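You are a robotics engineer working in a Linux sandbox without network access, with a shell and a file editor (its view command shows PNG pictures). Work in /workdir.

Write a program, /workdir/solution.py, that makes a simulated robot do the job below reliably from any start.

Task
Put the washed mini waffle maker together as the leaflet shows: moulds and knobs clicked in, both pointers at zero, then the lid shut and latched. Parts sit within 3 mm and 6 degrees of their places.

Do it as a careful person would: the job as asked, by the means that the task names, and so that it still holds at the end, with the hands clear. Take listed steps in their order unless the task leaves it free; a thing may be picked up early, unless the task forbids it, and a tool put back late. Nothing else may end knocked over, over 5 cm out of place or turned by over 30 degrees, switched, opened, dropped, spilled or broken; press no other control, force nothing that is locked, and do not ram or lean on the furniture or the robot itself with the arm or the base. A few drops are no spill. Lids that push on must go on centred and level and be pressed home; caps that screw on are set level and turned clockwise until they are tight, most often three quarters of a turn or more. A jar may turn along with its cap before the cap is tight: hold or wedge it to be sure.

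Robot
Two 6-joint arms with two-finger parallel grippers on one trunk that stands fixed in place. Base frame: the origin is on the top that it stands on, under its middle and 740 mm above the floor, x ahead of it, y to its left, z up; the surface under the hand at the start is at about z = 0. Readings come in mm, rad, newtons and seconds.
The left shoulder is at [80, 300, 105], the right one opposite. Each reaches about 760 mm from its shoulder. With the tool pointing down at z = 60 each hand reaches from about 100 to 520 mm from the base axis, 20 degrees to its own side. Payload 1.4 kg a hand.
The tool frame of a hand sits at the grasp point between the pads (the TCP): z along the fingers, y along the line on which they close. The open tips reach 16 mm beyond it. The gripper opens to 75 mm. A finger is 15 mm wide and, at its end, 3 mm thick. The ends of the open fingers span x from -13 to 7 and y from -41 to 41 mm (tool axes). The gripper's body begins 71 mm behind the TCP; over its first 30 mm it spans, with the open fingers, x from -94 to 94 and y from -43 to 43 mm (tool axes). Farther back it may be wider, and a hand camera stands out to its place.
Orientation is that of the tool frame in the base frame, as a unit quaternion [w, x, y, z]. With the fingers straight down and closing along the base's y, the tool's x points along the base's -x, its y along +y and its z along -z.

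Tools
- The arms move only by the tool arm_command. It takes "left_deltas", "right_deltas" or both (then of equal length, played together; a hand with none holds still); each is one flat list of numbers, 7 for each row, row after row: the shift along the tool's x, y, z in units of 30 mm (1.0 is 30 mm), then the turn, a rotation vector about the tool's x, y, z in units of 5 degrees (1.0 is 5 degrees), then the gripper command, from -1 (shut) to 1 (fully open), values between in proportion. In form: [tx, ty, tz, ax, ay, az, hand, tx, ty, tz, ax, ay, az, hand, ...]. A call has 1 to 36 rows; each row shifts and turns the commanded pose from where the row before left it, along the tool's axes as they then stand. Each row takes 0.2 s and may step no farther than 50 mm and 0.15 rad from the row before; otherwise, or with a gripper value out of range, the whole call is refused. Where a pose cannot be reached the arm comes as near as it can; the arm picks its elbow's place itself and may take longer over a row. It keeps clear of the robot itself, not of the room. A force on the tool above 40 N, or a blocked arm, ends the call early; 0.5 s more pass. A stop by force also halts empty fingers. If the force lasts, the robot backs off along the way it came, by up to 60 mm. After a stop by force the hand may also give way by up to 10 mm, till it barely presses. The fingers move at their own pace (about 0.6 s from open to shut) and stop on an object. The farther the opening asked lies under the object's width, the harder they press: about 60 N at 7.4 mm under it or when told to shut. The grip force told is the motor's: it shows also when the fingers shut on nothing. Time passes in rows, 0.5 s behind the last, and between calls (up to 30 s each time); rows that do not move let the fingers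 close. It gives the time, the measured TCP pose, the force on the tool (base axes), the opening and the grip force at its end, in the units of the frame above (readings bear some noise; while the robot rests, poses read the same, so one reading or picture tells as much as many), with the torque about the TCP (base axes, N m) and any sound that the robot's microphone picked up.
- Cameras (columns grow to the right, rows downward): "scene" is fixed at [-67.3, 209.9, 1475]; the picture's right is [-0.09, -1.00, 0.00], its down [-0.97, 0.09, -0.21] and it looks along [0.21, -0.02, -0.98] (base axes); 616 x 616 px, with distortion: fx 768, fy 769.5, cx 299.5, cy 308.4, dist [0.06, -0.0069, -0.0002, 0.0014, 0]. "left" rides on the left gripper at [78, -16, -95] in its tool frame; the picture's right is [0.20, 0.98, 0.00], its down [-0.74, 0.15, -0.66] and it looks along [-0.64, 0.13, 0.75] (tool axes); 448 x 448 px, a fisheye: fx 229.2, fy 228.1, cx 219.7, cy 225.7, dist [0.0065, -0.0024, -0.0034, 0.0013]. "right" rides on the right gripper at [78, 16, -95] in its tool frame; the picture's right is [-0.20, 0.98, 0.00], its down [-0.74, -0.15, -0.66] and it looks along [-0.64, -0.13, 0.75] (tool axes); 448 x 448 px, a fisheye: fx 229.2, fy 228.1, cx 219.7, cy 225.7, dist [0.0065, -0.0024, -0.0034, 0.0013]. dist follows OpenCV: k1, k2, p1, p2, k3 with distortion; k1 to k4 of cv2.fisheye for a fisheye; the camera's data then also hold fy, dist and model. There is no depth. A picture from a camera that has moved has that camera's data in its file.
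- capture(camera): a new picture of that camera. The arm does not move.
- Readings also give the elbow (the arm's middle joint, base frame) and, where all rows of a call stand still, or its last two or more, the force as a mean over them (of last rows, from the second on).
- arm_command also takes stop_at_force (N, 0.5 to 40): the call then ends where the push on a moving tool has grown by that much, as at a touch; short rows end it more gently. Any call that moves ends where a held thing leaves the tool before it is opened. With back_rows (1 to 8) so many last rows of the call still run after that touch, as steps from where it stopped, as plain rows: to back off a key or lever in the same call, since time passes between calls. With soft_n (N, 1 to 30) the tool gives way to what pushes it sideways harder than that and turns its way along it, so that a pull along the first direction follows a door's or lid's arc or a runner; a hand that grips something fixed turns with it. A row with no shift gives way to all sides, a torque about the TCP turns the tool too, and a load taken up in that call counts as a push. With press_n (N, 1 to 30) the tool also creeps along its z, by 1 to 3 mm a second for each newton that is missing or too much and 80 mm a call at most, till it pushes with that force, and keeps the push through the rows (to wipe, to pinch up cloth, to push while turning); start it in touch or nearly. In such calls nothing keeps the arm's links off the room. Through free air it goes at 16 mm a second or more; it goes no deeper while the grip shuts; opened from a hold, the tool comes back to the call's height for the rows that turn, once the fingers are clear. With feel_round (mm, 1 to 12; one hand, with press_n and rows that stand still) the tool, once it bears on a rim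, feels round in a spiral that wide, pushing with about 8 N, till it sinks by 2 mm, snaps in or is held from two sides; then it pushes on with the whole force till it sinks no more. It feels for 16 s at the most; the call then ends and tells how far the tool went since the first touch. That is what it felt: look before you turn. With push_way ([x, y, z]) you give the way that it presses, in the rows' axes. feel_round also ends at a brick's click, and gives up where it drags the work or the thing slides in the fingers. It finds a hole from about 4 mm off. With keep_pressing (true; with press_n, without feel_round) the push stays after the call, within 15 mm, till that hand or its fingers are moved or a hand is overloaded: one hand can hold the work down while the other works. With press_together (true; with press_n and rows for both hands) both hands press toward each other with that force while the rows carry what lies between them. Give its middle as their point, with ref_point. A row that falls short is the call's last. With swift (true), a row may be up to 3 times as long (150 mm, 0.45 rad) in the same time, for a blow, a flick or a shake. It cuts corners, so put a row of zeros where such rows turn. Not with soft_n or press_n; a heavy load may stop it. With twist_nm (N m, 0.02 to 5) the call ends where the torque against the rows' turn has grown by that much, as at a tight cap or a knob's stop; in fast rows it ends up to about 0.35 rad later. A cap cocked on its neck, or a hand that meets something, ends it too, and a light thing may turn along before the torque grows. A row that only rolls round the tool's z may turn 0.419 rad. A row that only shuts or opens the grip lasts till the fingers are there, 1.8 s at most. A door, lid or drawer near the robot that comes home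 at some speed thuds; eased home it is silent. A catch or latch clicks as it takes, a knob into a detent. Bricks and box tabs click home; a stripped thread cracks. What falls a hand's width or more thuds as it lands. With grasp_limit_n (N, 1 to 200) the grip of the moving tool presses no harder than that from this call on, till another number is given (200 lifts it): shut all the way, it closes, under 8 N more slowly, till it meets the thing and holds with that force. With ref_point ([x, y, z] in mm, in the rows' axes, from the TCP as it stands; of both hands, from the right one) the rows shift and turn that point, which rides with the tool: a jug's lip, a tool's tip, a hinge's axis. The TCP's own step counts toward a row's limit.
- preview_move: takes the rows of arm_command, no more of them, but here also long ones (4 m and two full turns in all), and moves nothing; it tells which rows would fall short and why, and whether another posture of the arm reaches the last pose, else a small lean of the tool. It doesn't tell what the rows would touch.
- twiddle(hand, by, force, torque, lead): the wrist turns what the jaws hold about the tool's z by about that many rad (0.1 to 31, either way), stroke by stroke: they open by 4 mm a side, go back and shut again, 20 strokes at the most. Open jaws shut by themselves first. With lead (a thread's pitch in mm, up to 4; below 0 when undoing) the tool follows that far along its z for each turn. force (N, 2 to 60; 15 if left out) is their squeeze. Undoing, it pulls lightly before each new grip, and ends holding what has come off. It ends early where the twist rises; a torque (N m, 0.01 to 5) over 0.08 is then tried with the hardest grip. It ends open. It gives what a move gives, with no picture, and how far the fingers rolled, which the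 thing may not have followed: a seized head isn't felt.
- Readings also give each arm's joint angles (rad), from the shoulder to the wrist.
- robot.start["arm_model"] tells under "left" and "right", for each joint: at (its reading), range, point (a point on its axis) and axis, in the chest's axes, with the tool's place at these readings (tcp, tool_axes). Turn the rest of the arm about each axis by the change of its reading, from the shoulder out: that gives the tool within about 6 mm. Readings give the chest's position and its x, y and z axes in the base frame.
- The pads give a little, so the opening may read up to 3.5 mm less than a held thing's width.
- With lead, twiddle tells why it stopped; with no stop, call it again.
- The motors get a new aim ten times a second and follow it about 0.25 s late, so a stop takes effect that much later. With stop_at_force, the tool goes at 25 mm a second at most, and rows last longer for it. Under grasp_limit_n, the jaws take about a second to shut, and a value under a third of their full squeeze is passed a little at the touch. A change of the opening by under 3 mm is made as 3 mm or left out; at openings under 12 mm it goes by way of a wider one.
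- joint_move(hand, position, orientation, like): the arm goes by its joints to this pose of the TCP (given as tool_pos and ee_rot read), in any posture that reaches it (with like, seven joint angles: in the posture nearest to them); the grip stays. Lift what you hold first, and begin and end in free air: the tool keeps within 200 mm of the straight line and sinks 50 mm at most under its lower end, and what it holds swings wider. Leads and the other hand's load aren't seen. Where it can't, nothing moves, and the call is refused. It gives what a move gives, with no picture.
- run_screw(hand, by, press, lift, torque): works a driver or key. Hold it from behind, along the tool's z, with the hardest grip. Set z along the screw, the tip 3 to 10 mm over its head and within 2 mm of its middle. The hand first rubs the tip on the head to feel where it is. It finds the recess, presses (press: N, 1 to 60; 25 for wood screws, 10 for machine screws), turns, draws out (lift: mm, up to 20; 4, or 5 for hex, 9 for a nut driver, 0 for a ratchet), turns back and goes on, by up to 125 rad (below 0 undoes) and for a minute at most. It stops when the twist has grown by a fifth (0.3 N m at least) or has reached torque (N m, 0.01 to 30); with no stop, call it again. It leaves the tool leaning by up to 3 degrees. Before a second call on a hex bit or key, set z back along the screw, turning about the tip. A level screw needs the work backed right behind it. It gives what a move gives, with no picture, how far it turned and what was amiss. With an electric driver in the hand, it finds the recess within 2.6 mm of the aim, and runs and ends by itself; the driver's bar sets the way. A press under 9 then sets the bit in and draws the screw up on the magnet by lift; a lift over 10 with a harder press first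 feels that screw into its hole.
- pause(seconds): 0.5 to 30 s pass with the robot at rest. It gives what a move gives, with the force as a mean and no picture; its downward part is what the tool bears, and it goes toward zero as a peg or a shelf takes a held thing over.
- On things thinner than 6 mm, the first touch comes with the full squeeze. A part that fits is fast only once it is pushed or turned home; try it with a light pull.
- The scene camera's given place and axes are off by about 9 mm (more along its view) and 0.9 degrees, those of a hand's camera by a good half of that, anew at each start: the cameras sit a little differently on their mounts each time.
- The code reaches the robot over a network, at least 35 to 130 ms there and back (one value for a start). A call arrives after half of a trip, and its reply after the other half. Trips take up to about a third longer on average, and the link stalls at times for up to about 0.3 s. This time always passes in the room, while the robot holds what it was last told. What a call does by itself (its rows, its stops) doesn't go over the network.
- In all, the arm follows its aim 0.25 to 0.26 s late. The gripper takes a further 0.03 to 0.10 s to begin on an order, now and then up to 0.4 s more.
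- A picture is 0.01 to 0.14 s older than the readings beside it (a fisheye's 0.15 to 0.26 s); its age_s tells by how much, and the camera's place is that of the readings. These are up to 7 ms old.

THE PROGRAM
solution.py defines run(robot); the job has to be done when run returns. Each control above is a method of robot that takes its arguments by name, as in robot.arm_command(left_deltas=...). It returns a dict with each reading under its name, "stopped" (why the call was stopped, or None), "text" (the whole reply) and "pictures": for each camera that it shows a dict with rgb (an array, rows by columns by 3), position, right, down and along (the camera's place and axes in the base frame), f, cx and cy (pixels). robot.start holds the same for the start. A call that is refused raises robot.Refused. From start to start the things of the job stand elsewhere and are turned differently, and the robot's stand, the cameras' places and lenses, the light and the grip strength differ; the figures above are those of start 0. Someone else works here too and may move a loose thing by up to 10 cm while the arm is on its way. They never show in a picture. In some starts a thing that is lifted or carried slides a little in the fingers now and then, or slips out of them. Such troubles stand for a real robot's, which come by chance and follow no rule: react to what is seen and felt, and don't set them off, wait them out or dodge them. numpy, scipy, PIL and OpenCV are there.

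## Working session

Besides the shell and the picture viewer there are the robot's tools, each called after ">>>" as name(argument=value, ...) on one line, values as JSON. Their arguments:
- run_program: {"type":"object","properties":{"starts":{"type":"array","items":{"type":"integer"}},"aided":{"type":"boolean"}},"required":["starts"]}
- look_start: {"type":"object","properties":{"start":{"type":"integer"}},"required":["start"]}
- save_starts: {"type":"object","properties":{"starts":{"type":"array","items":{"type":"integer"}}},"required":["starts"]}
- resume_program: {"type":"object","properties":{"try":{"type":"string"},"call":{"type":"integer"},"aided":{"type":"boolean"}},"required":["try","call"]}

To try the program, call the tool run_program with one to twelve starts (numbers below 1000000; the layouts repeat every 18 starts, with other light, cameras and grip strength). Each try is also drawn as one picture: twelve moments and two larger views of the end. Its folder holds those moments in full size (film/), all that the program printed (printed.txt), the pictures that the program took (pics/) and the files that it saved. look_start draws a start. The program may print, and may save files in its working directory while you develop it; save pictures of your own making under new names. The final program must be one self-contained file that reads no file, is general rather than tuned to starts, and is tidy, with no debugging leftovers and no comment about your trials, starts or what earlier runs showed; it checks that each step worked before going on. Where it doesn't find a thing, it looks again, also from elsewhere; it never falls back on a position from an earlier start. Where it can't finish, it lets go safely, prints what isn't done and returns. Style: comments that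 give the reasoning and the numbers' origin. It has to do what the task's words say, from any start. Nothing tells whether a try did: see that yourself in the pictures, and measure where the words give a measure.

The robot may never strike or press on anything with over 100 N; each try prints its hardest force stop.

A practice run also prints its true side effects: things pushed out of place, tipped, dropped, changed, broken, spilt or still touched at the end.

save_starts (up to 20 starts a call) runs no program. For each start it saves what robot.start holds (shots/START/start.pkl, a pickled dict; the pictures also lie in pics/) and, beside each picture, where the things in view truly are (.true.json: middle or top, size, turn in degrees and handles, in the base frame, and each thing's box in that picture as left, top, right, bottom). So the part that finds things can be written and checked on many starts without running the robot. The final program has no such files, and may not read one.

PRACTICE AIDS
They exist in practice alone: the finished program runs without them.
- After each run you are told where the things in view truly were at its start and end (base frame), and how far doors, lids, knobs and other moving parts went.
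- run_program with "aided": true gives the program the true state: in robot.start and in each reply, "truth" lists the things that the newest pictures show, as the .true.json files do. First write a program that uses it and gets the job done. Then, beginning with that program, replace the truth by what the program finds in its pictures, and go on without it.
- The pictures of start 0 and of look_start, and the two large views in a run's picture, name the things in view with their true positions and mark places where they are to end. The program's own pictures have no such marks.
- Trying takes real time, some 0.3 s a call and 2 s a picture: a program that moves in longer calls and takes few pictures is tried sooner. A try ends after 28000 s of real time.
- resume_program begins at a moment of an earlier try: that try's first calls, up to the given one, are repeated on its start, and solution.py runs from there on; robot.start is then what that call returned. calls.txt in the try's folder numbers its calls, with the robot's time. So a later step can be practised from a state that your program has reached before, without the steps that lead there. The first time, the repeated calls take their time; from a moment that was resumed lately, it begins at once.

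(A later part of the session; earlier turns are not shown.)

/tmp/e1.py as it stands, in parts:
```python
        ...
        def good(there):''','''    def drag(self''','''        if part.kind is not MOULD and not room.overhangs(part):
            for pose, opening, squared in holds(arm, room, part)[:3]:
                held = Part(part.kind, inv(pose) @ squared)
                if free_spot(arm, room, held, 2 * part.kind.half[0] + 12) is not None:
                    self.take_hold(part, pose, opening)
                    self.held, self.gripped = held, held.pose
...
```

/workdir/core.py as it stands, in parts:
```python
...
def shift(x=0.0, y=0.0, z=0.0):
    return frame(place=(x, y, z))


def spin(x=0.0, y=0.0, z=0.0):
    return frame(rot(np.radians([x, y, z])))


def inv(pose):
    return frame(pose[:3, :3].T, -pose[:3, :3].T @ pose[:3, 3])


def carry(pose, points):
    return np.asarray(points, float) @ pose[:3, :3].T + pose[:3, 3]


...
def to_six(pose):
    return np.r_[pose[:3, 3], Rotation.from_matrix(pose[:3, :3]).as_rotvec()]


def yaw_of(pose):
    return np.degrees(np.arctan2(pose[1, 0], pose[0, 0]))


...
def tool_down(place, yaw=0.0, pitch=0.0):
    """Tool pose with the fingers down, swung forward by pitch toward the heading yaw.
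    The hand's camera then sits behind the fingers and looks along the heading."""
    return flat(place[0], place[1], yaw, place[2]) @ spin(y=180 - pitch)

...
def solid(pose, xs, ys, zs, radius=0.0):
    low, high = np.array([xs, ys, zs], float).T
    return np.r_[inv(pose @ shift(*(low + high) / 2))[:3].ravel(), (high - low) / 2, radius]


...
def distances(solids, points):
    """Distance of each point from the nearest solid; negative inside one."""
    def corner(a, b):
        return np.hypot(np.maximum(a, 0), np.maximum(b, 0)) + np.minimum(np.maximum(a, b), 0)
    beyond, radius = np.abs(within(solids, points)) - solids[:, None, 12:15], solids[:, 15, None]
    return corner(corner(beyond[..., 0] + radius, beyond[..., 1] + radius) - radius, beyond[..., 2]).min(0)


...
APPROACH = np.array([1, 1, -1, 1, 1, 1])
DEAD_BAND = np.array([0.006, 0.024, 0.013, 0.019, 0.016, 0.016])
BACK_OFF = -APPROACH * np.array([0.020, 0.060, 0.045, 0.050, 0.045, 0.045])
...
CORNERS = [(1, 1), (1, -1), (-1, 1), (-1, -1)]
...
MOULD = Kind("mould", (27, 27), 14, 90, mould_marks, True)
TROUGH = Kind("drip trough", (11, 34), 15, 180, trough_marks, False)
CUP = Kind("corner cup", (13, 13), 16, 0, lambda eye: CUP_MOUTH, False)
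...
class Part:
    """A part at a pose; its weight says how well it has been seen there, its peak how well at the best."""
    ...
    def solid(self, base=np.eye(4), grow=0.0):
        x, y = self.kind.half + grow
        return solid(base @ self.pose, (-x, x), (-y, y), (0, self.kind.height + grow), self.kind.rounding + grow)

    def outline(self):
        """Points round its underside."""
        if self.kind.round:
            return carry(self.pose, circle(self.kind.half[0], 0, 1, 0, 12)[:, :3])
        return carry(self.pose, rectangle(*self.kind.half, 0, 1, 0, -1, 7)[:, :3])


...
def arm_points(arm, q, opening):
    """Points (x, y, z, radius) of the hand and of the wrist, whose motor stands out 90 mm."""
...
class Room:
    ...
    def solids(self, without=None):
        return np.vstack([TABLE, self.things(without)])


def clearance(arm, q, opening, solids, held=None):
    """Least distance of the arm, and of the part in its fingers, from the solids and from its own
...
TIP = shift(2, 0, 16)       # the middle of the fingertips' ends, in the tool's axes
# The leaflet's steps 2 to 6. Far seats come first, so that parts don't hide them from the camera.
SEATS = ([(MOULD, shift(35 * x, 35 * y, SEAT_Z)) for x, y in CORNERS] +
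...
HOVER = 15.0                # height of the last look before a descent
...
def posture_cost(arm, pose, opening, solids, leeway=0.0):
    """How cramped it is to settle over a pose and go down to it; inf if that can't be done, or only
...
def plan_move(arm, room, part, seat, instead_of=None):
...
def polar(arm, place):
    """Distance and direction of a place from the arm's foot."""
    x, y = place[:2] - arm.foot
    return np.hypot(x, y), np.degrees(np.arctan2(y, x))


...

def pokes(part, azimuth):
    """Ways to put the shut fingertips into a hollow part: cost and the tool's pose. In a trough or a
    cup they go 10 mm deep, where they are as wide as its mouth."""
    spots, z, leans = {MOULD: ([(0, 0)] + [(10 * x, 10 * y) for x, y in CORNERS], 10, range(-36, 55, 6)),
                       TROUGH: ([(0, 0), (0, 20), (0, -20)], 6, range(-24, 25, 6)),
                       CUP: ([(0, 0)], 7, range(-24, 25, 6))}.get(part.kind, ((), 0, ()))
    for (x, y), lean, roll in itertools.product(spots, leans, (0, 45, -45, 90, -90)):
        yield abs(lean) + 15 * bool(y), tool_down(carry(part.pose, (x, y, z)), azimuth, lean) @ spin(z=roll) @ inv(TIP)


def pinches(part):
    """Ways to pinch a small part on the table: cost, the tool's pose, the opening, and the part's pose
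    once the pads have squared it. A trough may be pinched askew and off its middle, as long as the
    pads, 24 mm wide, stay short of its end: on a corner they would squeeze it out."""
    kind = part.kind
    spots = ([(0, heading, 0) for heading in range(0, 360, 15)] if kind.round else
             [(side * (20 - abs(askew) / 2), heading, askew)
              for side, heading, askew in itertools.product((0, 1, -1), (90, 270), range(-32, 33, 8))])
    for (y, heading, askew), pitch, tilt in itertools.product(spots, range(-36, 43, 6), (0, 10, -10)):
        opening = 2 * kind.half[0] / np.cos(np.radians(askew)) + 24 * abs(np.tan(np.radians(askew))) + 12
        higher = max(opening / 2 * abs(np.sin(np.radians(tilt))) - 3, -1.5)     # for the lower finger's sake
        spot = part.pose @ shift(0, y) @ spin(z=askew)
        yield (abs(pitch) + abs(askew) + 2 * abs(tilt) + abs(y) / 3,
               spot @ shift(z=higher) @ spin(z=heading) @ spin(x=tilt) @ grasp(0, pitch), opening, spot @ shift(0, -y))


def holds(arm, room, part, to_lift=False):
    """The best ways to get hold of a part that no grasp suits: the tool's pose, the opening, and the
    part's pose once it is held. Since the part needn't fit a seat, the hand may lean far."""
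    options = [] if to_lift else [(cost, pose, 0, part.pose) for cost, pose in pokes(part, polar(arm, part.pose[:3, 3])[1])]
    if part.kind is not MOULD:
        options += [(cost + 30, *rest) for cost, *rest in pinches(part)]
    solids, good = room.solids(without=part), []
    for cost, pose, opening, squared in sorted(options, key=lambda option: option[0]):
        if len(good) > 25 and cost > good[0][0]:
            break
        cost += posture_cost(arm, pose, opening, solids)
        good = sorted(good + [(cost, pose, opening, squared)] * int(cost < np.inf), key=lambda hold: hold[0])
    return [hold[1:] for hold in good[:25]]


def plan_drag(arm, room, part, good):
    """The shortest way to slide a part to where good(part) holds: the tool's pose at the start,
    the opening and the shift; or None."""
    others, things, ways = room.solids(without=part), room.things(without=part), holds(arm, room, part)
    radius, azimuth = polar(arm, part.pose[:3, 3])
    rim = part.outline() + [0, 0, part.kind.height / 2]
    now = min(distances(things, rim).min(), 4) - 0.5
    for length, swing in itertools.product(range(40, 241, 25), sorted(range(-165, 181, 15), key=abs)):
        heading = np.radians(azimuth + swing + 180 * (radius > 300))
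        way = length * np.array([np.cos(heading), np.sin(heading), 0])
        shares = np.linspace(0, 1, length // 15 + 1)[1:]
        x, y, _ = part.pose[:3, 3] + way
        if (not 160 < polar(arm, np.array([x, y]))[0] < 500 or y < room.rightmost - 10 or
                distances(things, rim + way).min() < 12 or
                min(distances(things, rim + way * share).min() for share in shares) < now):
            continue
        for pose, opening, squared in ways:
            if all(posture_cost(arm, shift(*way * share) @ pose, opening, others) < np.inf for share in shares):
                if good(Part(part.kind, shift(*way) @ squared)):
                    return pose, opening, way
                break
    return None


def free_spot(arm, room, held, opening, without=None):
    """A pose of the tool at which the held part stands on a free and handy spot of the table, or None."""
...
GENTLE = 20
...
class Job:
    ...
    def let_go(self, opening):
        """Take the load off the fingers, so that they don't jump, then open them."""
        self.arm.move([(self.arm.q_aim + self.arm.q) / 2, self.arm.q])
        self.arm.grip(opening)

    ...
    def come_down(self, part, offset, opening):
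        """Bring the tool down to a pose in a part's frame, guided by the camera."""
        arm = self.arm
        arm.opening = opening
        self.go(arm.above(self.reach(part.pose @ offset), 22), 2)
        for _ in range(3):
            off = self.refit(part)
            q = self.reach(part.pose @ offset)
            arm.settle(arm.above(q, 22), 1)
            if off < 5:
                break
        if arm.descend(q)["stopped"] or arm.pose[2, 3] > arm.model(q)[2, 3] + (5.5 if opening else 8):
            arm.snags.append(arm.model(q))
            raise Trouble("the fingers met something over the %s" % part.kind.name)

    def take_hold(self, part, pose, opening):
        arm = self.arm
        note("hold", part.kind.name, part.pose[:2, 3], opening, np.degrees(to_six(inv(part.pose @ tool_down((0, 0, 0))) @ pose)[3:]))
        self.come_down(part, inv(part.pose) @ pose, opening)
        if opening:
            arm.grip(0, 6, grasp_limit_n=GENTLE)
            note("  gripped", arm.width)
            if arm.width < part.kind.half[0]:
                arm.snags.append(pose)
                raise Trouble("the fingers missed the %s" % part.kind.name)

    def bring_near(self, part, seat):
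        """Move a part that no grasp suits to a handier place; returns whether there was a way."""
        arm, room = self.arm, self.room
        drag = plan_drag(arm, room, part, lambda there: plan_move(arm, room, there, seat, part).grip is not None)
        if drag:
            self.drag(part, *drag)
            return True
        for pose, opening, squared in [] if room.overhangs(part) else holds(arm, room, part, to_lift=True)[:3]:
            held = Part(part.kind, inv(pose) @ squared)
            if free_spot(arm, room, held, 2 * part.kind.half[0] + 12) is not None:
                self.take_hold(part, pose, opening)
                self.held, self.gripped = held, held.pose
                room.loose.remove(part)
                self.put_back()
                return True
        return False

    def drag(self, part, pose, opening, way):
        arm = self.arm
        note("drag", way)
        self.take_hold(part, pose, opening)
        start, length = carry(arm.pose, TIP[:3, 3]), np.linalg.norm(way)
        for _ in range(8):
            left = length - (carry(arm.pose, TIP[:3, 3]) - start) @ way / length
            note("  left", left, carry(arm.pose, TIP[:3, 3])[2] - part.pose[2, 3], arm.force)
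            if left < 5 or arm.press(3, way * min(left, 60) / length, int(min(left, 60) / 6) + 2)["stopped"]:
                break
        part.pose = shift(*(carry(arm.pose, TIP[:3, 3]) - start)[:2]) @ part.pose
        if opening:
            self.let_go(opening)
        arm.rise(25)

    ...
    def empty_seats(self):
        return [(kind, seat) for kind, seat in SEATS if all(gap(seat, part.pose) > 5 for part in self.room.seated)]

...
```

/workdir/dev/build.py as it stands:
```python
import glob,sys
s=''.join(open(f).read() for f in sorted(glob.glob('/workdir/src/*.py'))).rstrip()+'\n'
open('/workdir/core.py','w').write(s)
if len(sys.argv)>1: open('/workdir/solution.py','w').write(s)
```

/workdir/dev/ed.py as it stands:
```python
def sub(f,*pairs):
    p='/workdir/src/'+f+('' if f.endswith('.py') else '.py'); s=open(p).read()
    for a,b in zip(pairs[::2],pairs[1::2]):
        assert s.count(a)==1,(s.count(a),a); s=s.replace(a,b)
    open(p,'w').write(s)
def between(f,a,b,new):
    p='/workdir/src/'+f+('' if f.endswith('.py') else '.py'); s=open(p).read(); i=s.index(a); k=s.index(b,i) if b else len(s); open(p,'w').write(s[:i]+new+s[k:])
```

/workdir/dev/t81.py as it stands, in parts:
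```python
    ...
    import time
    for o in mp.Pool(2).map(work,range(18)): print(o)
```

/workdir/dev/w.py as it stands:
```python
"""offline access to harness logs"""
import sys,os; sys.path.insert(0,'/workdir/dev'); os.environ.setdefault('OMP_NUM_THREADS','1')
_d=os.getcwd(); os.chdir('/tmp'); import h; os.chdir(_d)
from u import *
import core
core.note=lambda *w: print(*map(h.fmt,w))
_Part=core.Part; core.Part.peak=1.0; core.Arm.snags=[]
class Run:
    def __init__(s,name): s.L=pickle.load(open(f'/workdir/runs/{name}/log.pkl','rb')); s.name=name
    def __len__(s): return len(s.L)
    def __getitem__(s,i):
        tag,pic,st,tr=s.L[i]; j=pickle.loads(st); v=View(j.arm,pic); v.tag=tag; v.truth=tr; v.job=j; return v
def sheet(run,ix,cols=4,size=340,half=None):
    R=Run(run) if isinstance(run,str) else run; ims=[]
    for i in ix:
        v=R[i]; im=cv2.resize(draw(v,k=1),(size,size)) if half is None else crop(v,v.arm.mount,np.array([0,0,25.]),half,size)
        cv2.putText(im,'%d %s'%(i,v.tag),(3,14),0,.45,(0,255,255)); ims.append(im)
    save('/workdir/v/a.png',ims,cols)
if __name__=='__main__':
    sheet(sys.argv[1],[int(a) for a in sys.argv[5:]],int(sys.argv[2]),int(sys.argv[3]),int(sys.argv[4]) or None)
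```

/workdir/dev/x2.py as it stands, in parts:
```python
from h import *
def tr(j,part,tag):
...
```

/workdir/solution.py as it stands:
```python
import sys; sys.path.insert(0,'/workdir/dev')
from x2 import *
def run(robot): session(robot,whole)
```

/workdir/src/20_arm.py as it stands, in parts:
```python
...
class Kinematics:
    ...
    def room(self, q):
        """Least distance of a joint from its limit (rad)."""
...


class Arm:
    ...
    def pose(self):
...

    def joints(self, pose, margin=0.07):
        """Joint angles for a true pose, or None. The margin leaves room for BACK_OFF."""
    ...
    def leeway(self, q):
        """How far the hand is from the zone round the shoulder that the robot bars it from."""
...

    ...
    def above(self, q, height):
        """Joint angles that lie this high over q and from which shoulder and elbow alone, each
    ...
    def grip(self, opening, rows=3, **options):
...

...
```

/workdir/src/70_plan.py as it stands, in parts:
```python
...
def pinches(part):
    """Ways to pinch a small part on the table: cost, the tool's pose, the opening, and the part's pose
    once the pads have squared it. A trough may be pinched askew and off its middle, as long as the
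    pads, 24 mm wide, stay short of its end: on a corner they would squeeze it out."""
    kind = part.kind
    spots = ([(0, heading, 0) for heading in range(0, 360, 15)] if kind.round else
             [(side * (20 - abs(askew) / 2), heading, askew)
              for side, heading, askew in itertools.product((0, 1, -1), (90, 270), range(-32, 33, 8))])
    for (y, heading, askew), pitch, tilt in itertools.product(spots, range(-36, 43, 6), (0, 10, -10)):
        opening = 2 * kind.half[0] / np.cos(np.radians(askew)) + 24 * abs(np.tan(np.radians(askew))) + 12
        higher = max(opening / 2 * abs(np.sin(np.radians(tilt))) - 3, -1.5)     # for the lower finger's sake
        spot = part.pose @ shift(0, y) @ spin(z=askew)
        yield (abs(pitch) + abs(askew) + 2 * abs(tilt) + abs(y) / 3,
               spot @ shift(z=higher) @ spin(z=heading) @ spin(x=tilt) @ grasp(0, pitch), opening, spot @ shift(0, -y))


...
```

```bash
cd /workdir && cat > /tmp/e4.py <<'EOF'
import sys; sys.path.insert(0,'/workdir/dev')
from ed import *
between('70_plan','def pokes(','def pinches(','''def pokes(part, azimuth):
    """Ways to put the shut fingertips into a hollow part: cost and the tool's pose. In a trough or a
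    cup they have to fit 7 mm deep, so that it can't tip over; in a trough they may go to an end."""
    kind = part.kind
    if kind is MOULD:
        for (x, y), lean, roll in itertools.product([(0, 0)] + CORNERS, range(-36, 55, 6), (0, 45, -45, 90, -90)):
            yield abs(lean) + 15 * abs(x), tool_down(carry(part.pose, (10 * x, 10 * y, 10)), azimuth, lean) @ spin(z=roll) @ inv(TIP)
    elif not kind.clicks:
        for lean, swing, roll in itertools.product(range(-48, 43, 6), (0, 30, -30), range(-105, 106, 15)):
            turn = tool_down((0, 0, 0), azimuth + swing - yaw_of(part.pose), lean) @ spin(z=roll)
            tips = carry(turn, SHUT_TIPS)
            tips = tips[tips[:, 2] < tips[:, 2].min() + 7]
            middle, play = (tips.max(0) + tips.min(0)) / 2, kind.half - 1.2 - np.ptp(tips, axis=0)[:2] / 2
            for end in () if play.min() < 0.5 + kind.round else (0,) if kind.round else (0, 1, -1):
                place = [0, end * (play[1] - 2), kind.height - 3.5] - middle
                yield abs(lean) + abs(swing) / 10 + 15 * abs(end), part.pose @ shift(*place) @ turn


''')
sub('70_plan','''# The leaflet's steps 2 to 6.''','''SHUT_TIPS = np.array([(x, side * (5.4 - 0.15 * z), z) for z in range(16, -12, -1) for x in (z - 19, 7) for side in (1, -1)])
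# The leaflet's steps 2 to 6.''')
EOF
python /tmp/e4.py && python dev/build.py && cd dev && cat > t82.py <<'EOF'
from w import *
import time
core.note=lambda *a:None
for run,i,f in (('039_start78',61,lambda p:p.kind is TROUGH),('039_start72',60,lambda p:p.kind is TROUGH),('039_start83',117,lambda p:p.kind is CUP)):
    v=Run(run)[i]; j=v.job; arm,room=j.arm,j.room
    p=max([p for p in room.loose if f(p)],key=lambda p:p.weight); t=time.time(); H=holds(arm,room,p); seat=[s for k,s in j.empty_seats()][0]
    d=plan_drag(arm,room,p,lambda t: plan_move(arm,room,t,seat,p).grip is not None)
    print(run,polar(arm,p.pose[:3,3])[0],len(H),[round(h[1]) for h in H[:8]],d and (d[1],d[2],np.degrees(np.arccos(-d[0][2,2])),carry(inv(p.pose)@d[0],TIP[:3,3]),arm.leeway(arm.joints(d[0]))),time.time()-t)
EOF
python t82.py; python t81.py
```

```text
039_start78 73.70281581005146 0 [] None 16.276845693588257
039_start72 86.10375256554185 25 [0, 0, 0, 0, 0, 0, 0, 0] (0, array([ 56.33, -70.19,   0.  ]), np.float64(17.999999999999986), array([ -2.99, -19.09,   9.67]), np.float64(19.776296808404453)) 10.84994387626648
039_start83 413.0601674381956 25 [0, 0, 0, 0, 0, 0, 0, 0] (0, array([-22.27, -33.22,   0.  ]), np.float64(0.0), array([-2.93, -0.58,  9.  ]), np.float64(268.32408259162264)) 0.9558942317962646
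0: drip r97 drag 65 op 0 lean 12; (no time)  t16
1: drip r125 drag 40 op 0 lean 12; (no time)  t11
2: drip r110 drag 65 op 0 lean 36; (no time)  t15
3: drip r118 drag 65 op 0 lean 30; corn r334 drag 40 op 0 lean 0; (no time)  t17
4: (no time)  t9
5: drip r116 drag 65 op 0 lean 12; corn r400 drag 40 op 0 lean 0; (no time)  t13
6: drip r87 NONE; (no drip) (no time)  t21
7: (no time)  t9
8: (no time)  t10
9: drip r98 drag 90 op 0 lean 12; (no time)  t18
10: drip r110 drag 65 op 0 lean 12; (no time)  t11
11: corn r333 drag 40 op 0 lean 0; (no time)  t10
12: drip r100 drag 65 op 0 lean 12; (no time)  t16
13: (no time)  t10
14: (no time)  t10
15: (no corn) heat r107 drag 65 op 39 lean 12;  t11
16: (no time)  t10
17: (no time)  t8
```

```bash
cd /workdir/dev && cat > t83.py <<'EOF'
from w import *
import collections
core.note=lambda *a:None
v=Run('039_start78')[61]; j=v.job; arm,room=j.arm,j.room
p=max([p for p in room.loose if p.kind is TROUGH],key=lambda p:p.weight); S=room.solids(without=p); az=polar(arm,p.pose[:3,3])[1]
print('reading-model',(arm.reading-arm.pose)[:3,3],np.degrees(arm.offsets), to_six(arm.base)*[1,1,1,57,57,57],[t['centre'] for t in (v.truth['things'] if isinstance(v.truth,dict) else v.truth) if 'trough' in t['name']])
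def why(pose,op):
    q=arm.joints(pose,-1)
    if q is None: return None
    back=arm.above(q,HOVER)+BACK_OFF+APPROACH*DEAD_BAND
    P=arm_points(arm,q,op); d=[(distances(s[None],P[:,:3])-P[:,3]).min() for s in S]
    return np.round([arm.kin.room(q)*100,arm.leeway(q),arm.leeway(back),min(d),np.argmin(d),clearance(arm,back,op,S)]).astype(int).tolist()
for name,opts in(('poke',[(c,P,0) for c,P in pokes(p,az)]),('pinch',[o[:3] for o in pinches(p)])):
    out=[(why(P,op),c,op,P) for c,P,op in opts]; out=[o for o in out if o[0]]
    out.sort(key=lambda o:-min(o[0][0]-10,o[0][1]-3,o[0][2],o[0][3],o[0][5]+3))
    print(name,len(opts),len(out))
    for w,c,op,P in out[:7]: print('  ',w,round(c),round(op),'z',(inv(p.pose)@P)[:3,2].round(2).tolist(),'tip',carry(inv(p.pose)@P,TIP[:3,3]).round(),np.round(arm.joints(P,-1),2).tolist())
print(arm.kin.limits.round(2).tolist())
EOF
python t83.py
```

```text
reading-model [15.42  7.02  0.58] [-0.    0.08  0.24  3.09  0.85 -5.89] [ 0.01  0.02 -7.4   0.54 -0.46  0.  ] [[489.0, 494.0, 44.0], [146.0, 312.0, 8.0]]
poke 1545 1513
   [20, 5, 0, 6, 7, -3] 66 0 z [-0.57, -0.48, -0.67] tip [-4. 10. 10.] [-0.84, 0.24, 2.35, 1.34, 1.63, 1.61]
   [17, 5, -2, 6, 8, -5] 63 0 z [-0.73, -0.13, -0.67] tip [-5. 18. 11.] [-0.53, 0.22, 2.32, 1.37, 1.78, 1.72]
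   [20, 3, -4, -2, 8, -7] 63 0 z [-0.73, -0.13, -0.67] tip [-5. 12. 10.] [-0.5, 0.27, 2.31, 1.33, 1.76, 1.48]
   [20, 1, -4, 3, 9, -7] 63 0 z [-0.73, -0.13, -0.67] tip [ -5. -26.  10.] [-0.34, 0.23, 2.37, 1.33, 1.64, 1.59]
   [16, 9, -4, 8, 0, -7] 66 0 z [-0.57, -0.48, -0.67] tip [-4. 19. 11.] [-0.87, 0.2, 2.35, 1.38, 1.65, 1.86]
   [23, 2, -4, -2, 7, -7] 66 0 z [-0.57, -0.48, -0.67] tip [-3.  1. 11.] [-0.8, 0.27, 2.35, 1.3, 1.59, 1.38]
   [21, 3, -4, 8, 0, -7] 57 0 z [-0.66, -0.12, -0.74] tip [-4. 19. 11.] [-0.55, 0.11, 2.36, 1.33, 1.77, 1.68]
pinch 2268 2263
   [40, 6, -1, 2, 0, -4] 69 53 z [-0.31, -0.5, -0.81] tip [0. 4. 7.] [-0.8, 0.18, 2.39, 1.13, 1.4, 0.31]
   [41, 5, -1, 2, 0, -4] 63 47 z [-0.24, -0.54, -0.81] tip [-0.  8.  7.] [-0.91, 0.17, 2.41, 1.13, 1.39, 0.34]
   [42, 5, -1, 2, 0, -4] 56 42 z [-0.16, -0.57, -0.81] tip [ 0. 12.  7.] [-1.01, 0.16, 2.42, 1.12, 1.37, 0.37]
   [42, 4, -1, 2, 0, -4] 49 38 z [-0.08, -0.58, -0.81] tip [-0. 16.  7.] [-1.12, 0.15, 2.43, 1.11, 1.35, 0.4]
   [41, 4, -2, 2, 0, -5] 68 53 z [-0.31, -0.5, -0.81] tip [-0.  0.  7.] [-0.78, 0.17, 2.41, 1.13, 1.4, 0.33]
   [39, 4, -2, 2, 0, -5] 83 53 z [-0.39, -0.34, -0.85] tip [ 1.  3. 10.] [-0.66, 0.1, 2.4, 1.14, 1.5, 0.53]
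   [40, 4, -2, 2, 0, -5] 77 47 z [-0.34, -0.4, -0.85] tip [1. 7. 9.] [-0.77, 0.09, 2.41, 1.14, 1.48, 0.56]
[[-2.58, 3.02], [-1.54, 2.06], [0.42, 3.05], [-1.54, 1.54], [0.03, 3.11], [-2.06, 2.06]]
```

```bash
cd /workdir && sed -i 's/itertools.product(spots, range(-36, 43, 6), (0, 10, -10))/itertools.product(spots, range(-54, 55, 6), (0, 10, -10))/' src/70_plan.py && python dev/build.py && cd dev && python t83.py | sed -n '10,17p'; python t82.py | head -1
```

```text
pinch 3078 3032
   [40, 6, -1, 2, 0, -4] 69 53 z [-0.31, -0.5, -0.81] tip [0. 4. 7.] [-0.8, 0.18, 2.39, 1.13, 1.4, 0.31]
   [41, 5, -1, 2, 0, -4] 63 47 z [-0.24, -0.54, -0.81] tip [-0.  8.  7.] [-0.91, 0.17, 2.41, 1.13, 1.39, 0.34]
   [42, 5, -1, 2, 0, -4] 56 42 z [-0.16, -0.57, -0.81] tip [ 0. 12.  7.] [-1.01, 0.16, 2.42, 1.12, 1.37, 0.37]
   [42, 4, -1, 2, 0, -4] 49 38 z [-0.08, -0.58, -0.81] tip [-0. 16.  7.] [-1.12, 0.15, 2.43, 1.11, 1.35, 0.4]
   [41, 4, -2, 2, 0, -5] 68 53 z [-0.31, -0.5, -0.81] tip [-0.  0.  7.] [-0.78, 0.17, 2.41, 1.13, 1.4, 0.33]
   [39, 4, -2, 2, 0, -5] 83 53 z [-0.39, -0.34, -0.85] tip [ 1.  3. 10.] [-0.66, 0.1, 2.4, 1.14, 1.5, 0.53]
   [40, 4, -2, 2, 0, -5] 77 47 z [-0.34, -0.4, -0.85] tip [1. 7. 9.] [-0.77, 0.09, 2.41, 1.14, 1.48, 0.56]
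039_start78 73.70281581005146 0 [] None 18.017926931381226
```

```bash
cd /workdir && grep -l preview_move runs/*/solution.py dev/*.py | tail -5; f=$(grep -l preview_move runs/*/solution.py | tail -1); cat $f | head -40
```

```text
runs/035_start6/solution.py
runs/036_start6/solution.py
dev/body.py
dev/e14.py
dev/e6.py
import sys; sys.path.insert(0,'/workdir/dev')
from h import *
def body(j):
    arm,room=j.arm,j.room; arm.sync(); rng=np.random.default_rng(0); out=[]
    S=np.array(room.barred[1:]); T=np.array(room.barred[:1])
    q0=arm.joints(tool_down((*(arm.foot+[230,0]),110),0,8)); arm.settle(q0); 
    while len(out)<700:
        r,az,h,p=rng.uniform(70,150),rng.uniform(-40,30),rng.uniform(-125,125),rng.uniform(-38,45); op=rng.choice([0,40,70]); z=rng.choice([0,0,30,70])
        pose=flat(*arm.foot,az)@shift(r,0,z)@grasp(h,p); q=arm.joints(pose,.04)
        if q is None: continue
        c=clearance(arm,q,op,S)
        if not -30<c<8: continue
        out_=shift(*(carry(spin(z=az),(110,0,40))))@pose; q1=arm.joints(out_,.0)
        if q1 is None: continue
        rows=[]; cur=arm.aim
        for P in [arm.kin.forward((q0+q1)/2),out_,pose]:
            s=to_six(inv(cur)@P); rows+=[*(s[:3]/30),*(np.degrees(s[3:])/5),op/37.5-1]; cur=P
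        try: t=arm.robot.r.preview_move(left_deltas=[float(x) for x in rows])['text']
        except arm.robot.Refused as e: t='REF '+str(e)
        out.append((q,op,c,(r,az,h,p,z),t))
    pickle.dump((out,{k:v for k,v in arm.robot.start.items() if k!='pictures'}),open('prev.pkl','wb'))
    for o in out[:4]: print(round(o[2]),o[4][:260])
def run(robot): session(robot,body)
```

```bash
cd /workdir && cat > /tmp/e5.py <<'EOF'
import sys; sys.path.insert(0,'/workdir/dev')
from ed import *
between('70_plan','def pokes(','def pinches(','''def pokes(part, azimuth):
    """Ways to put fingertips into a hollow part: cost, the tool's pose and the opening. In a trough
    or a cup they have to fit 7 mm deep, so that it can't tip over. One finger of the open hand
    reaches 30 mm nearer to the foot than the shut pair."""
    kind = part.kind
    if kind is MOULD:
        for (x, y), lean, roll in itertools.product([(0, 0)] + CORNERS, range(-36, 55, 6), (0, 45, -45, 90, -90)):
            tip = tool_down(carry(part.pose, (10 * x, 10 * y, 10)), azimuth, lean)
            yield abs(lean) + 15 * abs(x), tip @ spin(z=roll) @ inv(TIP), 0
    elif not kind.clicks:
        for lean, swing, roll, opening in itertools.product(range(-36, 37, 6), (0, 30, -30), range(-105, 106, 15), (0, 60)):
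            turn = tool_down((0, 0, 0), azimuth + swing - yaw_of(part.pose), lean) @ spin(z=roll)
            finger = (FINGERTIP + [0, opening / 2, 0]) * [1, 1 if roll < 0 else -1, 1]
            inner, outer = carry(turn, finger), carry(turn, finger * [1, -1, 1])
            tips = inner if opening else np.vstack([inner, outer])
            tips = tips[tips[:, 2] < tips[:, 2].min() + 7]
            middle, play = (tips.max(0) + tips.min(0)) / 2, kind.half - 1.2 - np.ptp(tips, axis=0)[:2] / 2
            for end in () if play.min() < 0.5 + kind.round else (0,) if kind.round else (0, 1, -1):
                place = [0, end * (play[1] - 2), kind.height - 3.5] - middle
                if not opening or distances(part.solid()[None], carry(part.pose, outer + place)).min() > 8:
                    yield abs(lean) + abs(swing) / 10 + 15 * abs(end) + opening / 4, part.pose @ shift(*place) @ turn, opening


''')
sub('70_plan','''SHUT_TIPS = np.array([(x, side * (5.4 - 0.15 * z), z) for z in range(16, -12, -1) for x in (z - 19, 7) for side in (1, -1)])
''','''FINGERTIP = np.array([(x, y, z) for z in range(16, -12, -1) for x in (z - 19, 7) for y in (0, 5.4 - 0.15 * z)])
''','''the opening, and the
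    part's pose once it is held. Since''','''the opening, and the
    part's pose once it is pinched (None for a poke). Since''','''[(cost, pose, 0, part.pose) for cost, pose in pokes(part, polar(arm, part.pose[:3, 3])[1])]''',
'''[(*poke, None) for poke in pokes(part, polar(arm, part.pose[:3, 3])[1])]''','range(-54, 55, 6), (0, 10','range(-36, 43, 6), (0, 10',
'''holds: the tool's pose at the start,
    the opening and the shift; or None."""''','''holds: the tool's pose at the start,
    the opening, whether to pinch, and the shift; or None."""''',
'''                if good(Part(part.kind, shift(*way) @ squared)):
                    return pose, opening, way''','''                if good(Part(part.kind, shift(*way) @ (part.pose if squared is None else squared))):
                    return pose, opening, squared is not None, way''')
sub('80_job','def take_hold(self, part, pose, opening):','def take_hold(self, part, pose, opening, pinch=True):','''        if opening:
            arm.grip(0, 6, grasp_limit_n=GENTLE)''','''        if pinch:
            arm.grip(0, 6, grasp_limit_n=GENTLE)''','def drag(self, part, pose, opening, way):','def drag(self, part, pose, opening, pinch, way):',
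'''        self.take_hold(part, pose, opening)
        start,''','''        self.take_hold(part, pose, opening, pinch)
        start,''','''        if opening:
            self.let_go(opening)''','''        if pinch:
            self.let_go(opening)''','(5.5 if opening else 8)','5.5')
EOF
python /tmp/e5.py && python dev/build.py && python dev/lint.py && cd dev && sed -i 's/d\[2\]/d[3]/g' t81.py t82.py && python t82.py && python t81.py | grep -E "drag|NONE|LIFT|FAIL"
```

```text
undefined set() set() unused set() set() {'reply'}
039_start78 73.70281581005146 4 [60, 60, 60, 60] None 21.34642219543457
039_start72 86.10375256554185 25 [60, 60, 60, 60, 60, 60, 60, 60] (60, array([ 56.33, -70.19,   0.  ]), np.float64(6.000000000000026), array([-16.  , -53.12,   6.95]), np.float64(35.151702544286564)) 6.9333038330078125
039_start83 413.0601674381956 25 [0, 0, 0, 0, 0, 0, 0, 0] (0, array([-22.27, -33.22,   0.  ]), np.float64(0.0), array([-2.93, -0.58,  9.  ]), np.float64(268.32408259162264)) 1.1266162395477295
0: drip r97 drag 65 op 60 lean 6; (no time)  t13
1: drip r125 drag 40 op 60 lean 0; (no time)  t10
2: drip r110 drag 65 op 60 lean 6; (no time)  t13
3: drip r118 drag 65 op 60 lean 6; corn r334 drag 40 op 0 lean 0; (no time)  t13
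5: drip r116 drag 65 op 0 lean 6; corn r400 drag 40 op 0 lean 0; (no time)  t14
6: drip r87 NONE; (no drip) (no time)  t24
9: drip r98 drag 140 op 60 lean 6; (no time)  t18
10: drip r110 drag 65 op 0 lean 12; (no time)  t11
11: corn r333 drag 40 op 0 lean 0; (no time)  t10
12: drip r100 drag 65 op 60 lean 0; (no time)  t14
15: (no corn) heat r107 drag 65 op 39 lean 12;  t11
```

```bash
cd /workdir && python - <<'EOF'
import sys; sys.path.insert(0,'/workdir/dev')
from ed import *
sub('70_plan','range(-105, 106, 15), (0, 60)):','range(-105, 106, 15), (0, 36, 60)):','reaches 30 mm nearer','reaches up to 30 mm nearer')
EOF
python dev/build.py && cd dev && cat > t83.py <<'EOF'
from w import *
import collections
core.note=lambda *a:None
v=Run('039_start78')[61]; j=v.job; arm,room=j.arm,j.room
p=max([p for p in room.loose if p.kind is TROUGH],key=lambda p:p.weight); S=room.solids(without=p); az=polar(arm,p.pose[:3,3])[1]
def why(pose,op):
    q=arm.joints(pose,-1)
    if q is None: return None
    back=arm.above(q,HOVER)+BACK_OFF+APPROACH*DEAD_BAND
    P=arm_points(arm,q,op); d=[(distances(s[None],P[:,:3])-P[:,3]).min() for s in S]
    return np.round([arm.kin.room(q)*100,arm.leeway(q),arm.leeway(back),min(d),np.argmin(d),clearance(arm,back,op,S)]).astype(int).tolist()
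out=[(why(P,op),c,op,P) for c,P,op in pokes(p,az)]; out=[o for o in out if o[0]]
out.sort(key=lambda o:-min(o[0][0]-10,o[0][1]-3,o[0][2],o[0][3],o[0][5]+3))
for w,c,op,P in out[:8]: print('  ',w,round(c),round(op),'z',(inv(p.pose)@P)[:3,2].round(2).tolist(),'tip',carry(inv(p.pose)@P,TIP[:3,3]).round(),np.round(arm.joints(P,-1),2).tolist())
things=room.things(without=p); rim=p.outline()+[0,0,7]; print('now',distances(things,rim).min(),[round(distances(s[None],rim).min()) for s in things][:4])
H=holds(arm,room,p); print(len(H))
for h in (45,60,75,90,-30,-45):
    w=np.array([np.cos(np.radians(h)),np.sin(np.radians(h)),0]); print(h,[round(distances(things,rim+w*l).min()) for l in range(15,170,15)],[[int(posture_cost(arm,shift(*w*l)@P,op,S)<np.inf) for l in range(15,170,15)] for P,op,_ in H[:2]])
EOF
python t83.py
```

```text
   [51, 9, 7, 4, 0, 3] 36 60 z [-0.1, -0.02, -0.99] tip [17. -3.  7.] [-0.34, -0.37, 2.55, 1.02, 1.56, 0.51]
   [44, 9, 4, 3, 0, 1] 51 36 z [-0.31, -0.26, -0.91] tip [10.  1.  8.] [-0.59, -0.02, 2.43, 1.1, 1.49, 0.51]
   [48, 16, 7, 3, 0, 4] 51 60 z [-0.24, -0.2, -0.95] tip [22. -3.  7.] [-0.52, -0.12, 2.46, 1.06, 1.48, 0.58]
   [45, 14, 2, 1, 0, -1] 42 60 z [-0.31, -0.26, -0.91] tip [ 20. -25.   7.] [-0.44, -0.04, 2.45, 1.08, 1.43, 0.64]
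   [45, 16, 11, 1, 25, 8] 57 60 z [-0.31, -0.26, -0.91] tip [20. -6.  7.] [-0.53, -0.0, 2.42, 1.09, 1.47, 0.56]
   [44, 12, 3, 0, 0, 0] 51 36 z [-0.31, -0.26, -0.91] tip [14.  6.  6.] [-0.65, -0.02, 2.43, 1.1, 1.51, 0.71]
   [46, 9, 0, 4, 0, -3] 45 36 z [-0.24, -0.2, -0.95] tip [12.  4.  8.] [-0.58, -0.14, 2.47, 1.07, 1.5, 0.52]
   [43, 3, 11, 0, 3, 0] 36 60 z [0.1, 0.02, -0.99] tip [19. -1. 10.] [-0.39, -0.65, 2.63, 1.01, 1.53, 0.46]
now 21.596361788759005 [259, 24, 22, 277]
6
45 [33, 34, 23, 12, 4, 4, 13, 16, 5, -6, -6] [[1, 1, 0, 0, 0, 0, 0, 0, 0, 0, 0], [0, 0, 0, 0, 0, 0, 0, 0, 0, 0, 0]]
60 [30, 38, 32, 25, 23, 26, 34, 40, 32, 24, 16] [[0, 0, 0, 1, 1, 0, 0, 1, 0, 0, 0], [0, 0, 0, 0, 0, 0, 0, 0, 0, 0, 0]]
75 [26, 31, 36, 40, 42, 48, 54, 58, 64, 59, 55] [[0, 0, 0, 0, 0, 1, 1, 1, 0, 0, 0], [0, 1, 0, 0, 0, 0, 0, 0, 0, 0, 0]]
90 [22, 24, 24, 25, 25, 26, 27, 28, 34, 44, 56] [[0, 0, 0, 0, 0, 0, 0, 1, 1, 1, 0], [0, 1, 0, 0, 0, 0, 0, 0, 0, 0, 0]]
-30 [34, 31, 19, 9, 6, 9, -3, -6, -6, -6, 1] [[1, 1, 1, 1, 0, 0, 0, 0, 0, 0, 0], [1, 0, 0, 0, 0, 0, 0, 0, 0, 0, 0]]
-45 [32, 36, 28, 24, 23, 14, 1, -8, -8, -6, -2] [[0, 1, 1, 1, 0, 0, 1, 1, 0, 0, 1], [1, 0, 0, 0, 0, 0, 0, 0, 0, 0, 0]]
```

```bash
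cd /workdir && cat > /tmp/e6.py <<'EOF'
import sys; sys.path.insert(0,'/workdir/dev')
from ed import *
between('70_plan','def plan_drag(','def free_spot(','''def plan_drag(arm, room, part, good):
    """The shortest way to slide a part to where good(part) holds: the tool's pose at the start,
    the opening, whether to pinch, and the shift; or None. A part that is hemmed in close to the foot
    is drawn just a little way out, where there are more ways to take it."""
    others, things, ways = room.solids(without=part), room.things(without=part), holds(arm, room, part)
    radius, azimuth = polar(arm, part.pose[:3, 3])
    rim = part.outline() + [0, 0, part.kind.height / 2]
    now = min(distances(things, rim).min(), 4) - 0.5
    swings = sorted(range(-165, 181, 15), key=abs)
    whole = [(length, swing, False) for length in range(40, 241, 25) for swing in swings]
    short = [(length, swing, True) for length in (45, 35, 25) for swing in swings[:7] if radius < 125]
    for length, swing, any_place in whole + short:
        heading = np.radians(azimuth + swing + 180 * (radius > 300))
        way = length * np.array([np.cos(heading), np.sin(heading), 0])
        shares = np.linspace(0, 1, length // 15 + 1)[1:]
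        x, y, _ = part.pose[:3, 3] + way
        if (not (any_place or 160 < polar(arm, np.array([x, y]))[0] < 500) or y < room.rightmost - 10 or
                distances(things, rim + way).min() < 12 or
                min(distances(things, rim + way * share).min() for share in shares) < now):
            continue
        for pose, opening, squared in ways:
            if all(posture_cost(arm, shift(*way * share) @ pose, opening, others) < np.inf for share in shares):
                if any_place or good(Part(part.kind, shift(*way) @ (part.pose if squared is None else squared))):
                    return pose, opening, squared is not None, way
                break
    return None


''')
EOF
python /tmp/e6.py && python dev/build.py && python dev/lint.py && cd dev && python t82.py | head -1 && sed -i 's/for o in mp.Pool(2).map(work,range(18))/for o in mp.Pool(2).map(work,[int(a) for a in sys.argv[1:]] or range(18))/' t81.py && python t81.py 6 9
```

```text
undefined set() set() unused set() set() {'reply'}
039_start78 73.70281581005146 6 [60, 60, 60, 36, 60, 36] (60, array([43.88,  9.96,  0.  ]), np.float64(6.000000000000026), array([17.22, -3.1 ,  6.95]), np.float64(9.236321609495121)) 28.062476634979248
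6: drip r87 drag 140 op 36 lean 18; (no time)  t24
9: drip r98 drag 140 op 60 lean 6; (no time)  t21
```

```bash
cd /workdir && ls && wc -l src/*.py && cat solution.py && cat dev/build.py && cat dev/h.py
```

```text
__pycache__
core.py
dev
pics
runs
shots
solution.py
src
src_bak_038
start0
v
   108 src/10_geometry.py
   334 src/20_arm.py
   188 src/30_vision.py
   159 src/40_maker.py
   251 src/50_parts.py
    94 src/60_room.py
   255 src/70_plan.py
   559 src/80_job.py
   202 src/85_lid.py
  2150 total
import sys; sys.path.insert(0,'/workdir/dev')
from x2 import *
def run(robot): session(robot,whole)
import glob,sys
s=''.join(open(f).read() for f in sorted(glob.glob('/workdir/src/*.py'))).rstrip()+'\n'
open('/workdir/core.py','w').write(s)
if len(sys.argv)>1: open('/workdir/solution.py','w').write(s)
"""dev harness: records pictures, notes and resumable states"""
import sys,pickle,time,traceback,inspect; sys.path.insert(0,'/workdir')
import core
from core import *
np.set_printoptions(precision=1,suppress=True,linewidth=200)
Part.peak=1.0; Arm.snags=[]
def getkind(n): return {k.name:k for k in (MOULD,TROUGH,CUP,HEAT,TIMER)}[n]
Kind.__reduce__=lambda s:(getkind,(s.name,))
SEEN=set()
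class Count:
    def __init__(s,r,n=0): s.r=r; s.n=n; s.start=r.start; s.Refused=r.Refused; s.truth=None
    def __getattr__(s,k):
        f=getattr(s.r,k)
        def g(**a):
            s.n+=1; out=f(**a)
            if out.get('truth'): s.truth=out['truth']
            if k=='capture': s.pic=out['pictures'][a['camera']]
            if out.get('stopped'): note('  STOP',out['stopped'][:120])
            h=[l for l in out['text'].split('\n') if 'heard' in l and 'snap' not in l]
            if h: note('  SOUND',h)
            odd=[l for l in out['text'].split('\n') if l and ':' not in l[:26] and l[:20] not in SEEN]
            for l in odd: SEEN.add(l[:20]); note('  TEXT',k,l[:200])
            return out
        return g
LOG=[]; NOTES=open('notes.txt','w'); J=None
def fmt(w): return '%.2f'%w if isinstance(w,(float,np.floating)) else ('('+' '.join(map(fmt,w))+')' if isinstance(w,tuple) else str(w))
def note(*w): print(J.arm.robot.n if J else 0,'p%d'%(len(LOG)-1),*map(fmt,w),file=NOTES,flush=True)
core.note=note
def state(j):
    r=j.arm.robot; j.arm.robot=None; rep=j.arm.reply; j.arm.reply={k:v for k,v in rep.items() if k!='pictures'}
    try: return pickle.dumps(j)
    finally: j.arm.robot=r
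_look=Arm.look
def look(s):
    v=_look(s); LOG.append((inspect.stack()[1].function+'<'+inspect.stack()[2].function,s.robot.pic,state(J),s.robot.truth)); return v
Arm.look=look
def mark(j,tag):
    open('s%d.pkl'%j.arm.robot.n,'wb').write(state(j)); note('STATE',tag,'t',j.arm.reply.get('t'))
def start(robot,resume=None):
    global J
    if resume:
        J=pickle.load(open('/workdir/runs/%s/s%d.pkl'%resume,'rb')); J.arm.robot=Count(robot,resume[1])
    else: J=Job(Count(robot))
    return J
def session(robot,body,resume=None):
    j=start(robot,resume); t0=time.time()
    try: body(j)
    except Exception: print(traceback.format_exc()[-700:])
    pickle.dump(LOG,open('log.pkl','wb')); print('real %.0f cpu %.0f pics %d'%(time.time()-t0,time.process_time(),len(LOG)))
_inst=Job.install
def inst(j,k,*s): _inst(j,k,*s); mark(j,k.name)
Job.install=inst
def whole(j):
    try:
        if j.room.maker is None: j.explore(); mark(j,'x')
        if not j.room.lid: j.assemble(); mark(j,'all')
        j.close(); mark(j,'closed')
        T=tool_down((0,0,0),82,50); c=carry(T,j.arm.mount[:3,3]); T=shift(*(np.array([-122,-85,125])-c))@T
        q=j.arm.joints(j.room.maker@T)
        if q is not None and clearance(j.arm,q,75,j.room.solids())>0: j.arm.opening=75; j.go(q); j.arm.look()
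    except Trouble as t: print('Stopped:',t)
    j.withdraw(); print('undone',j.undone())
```

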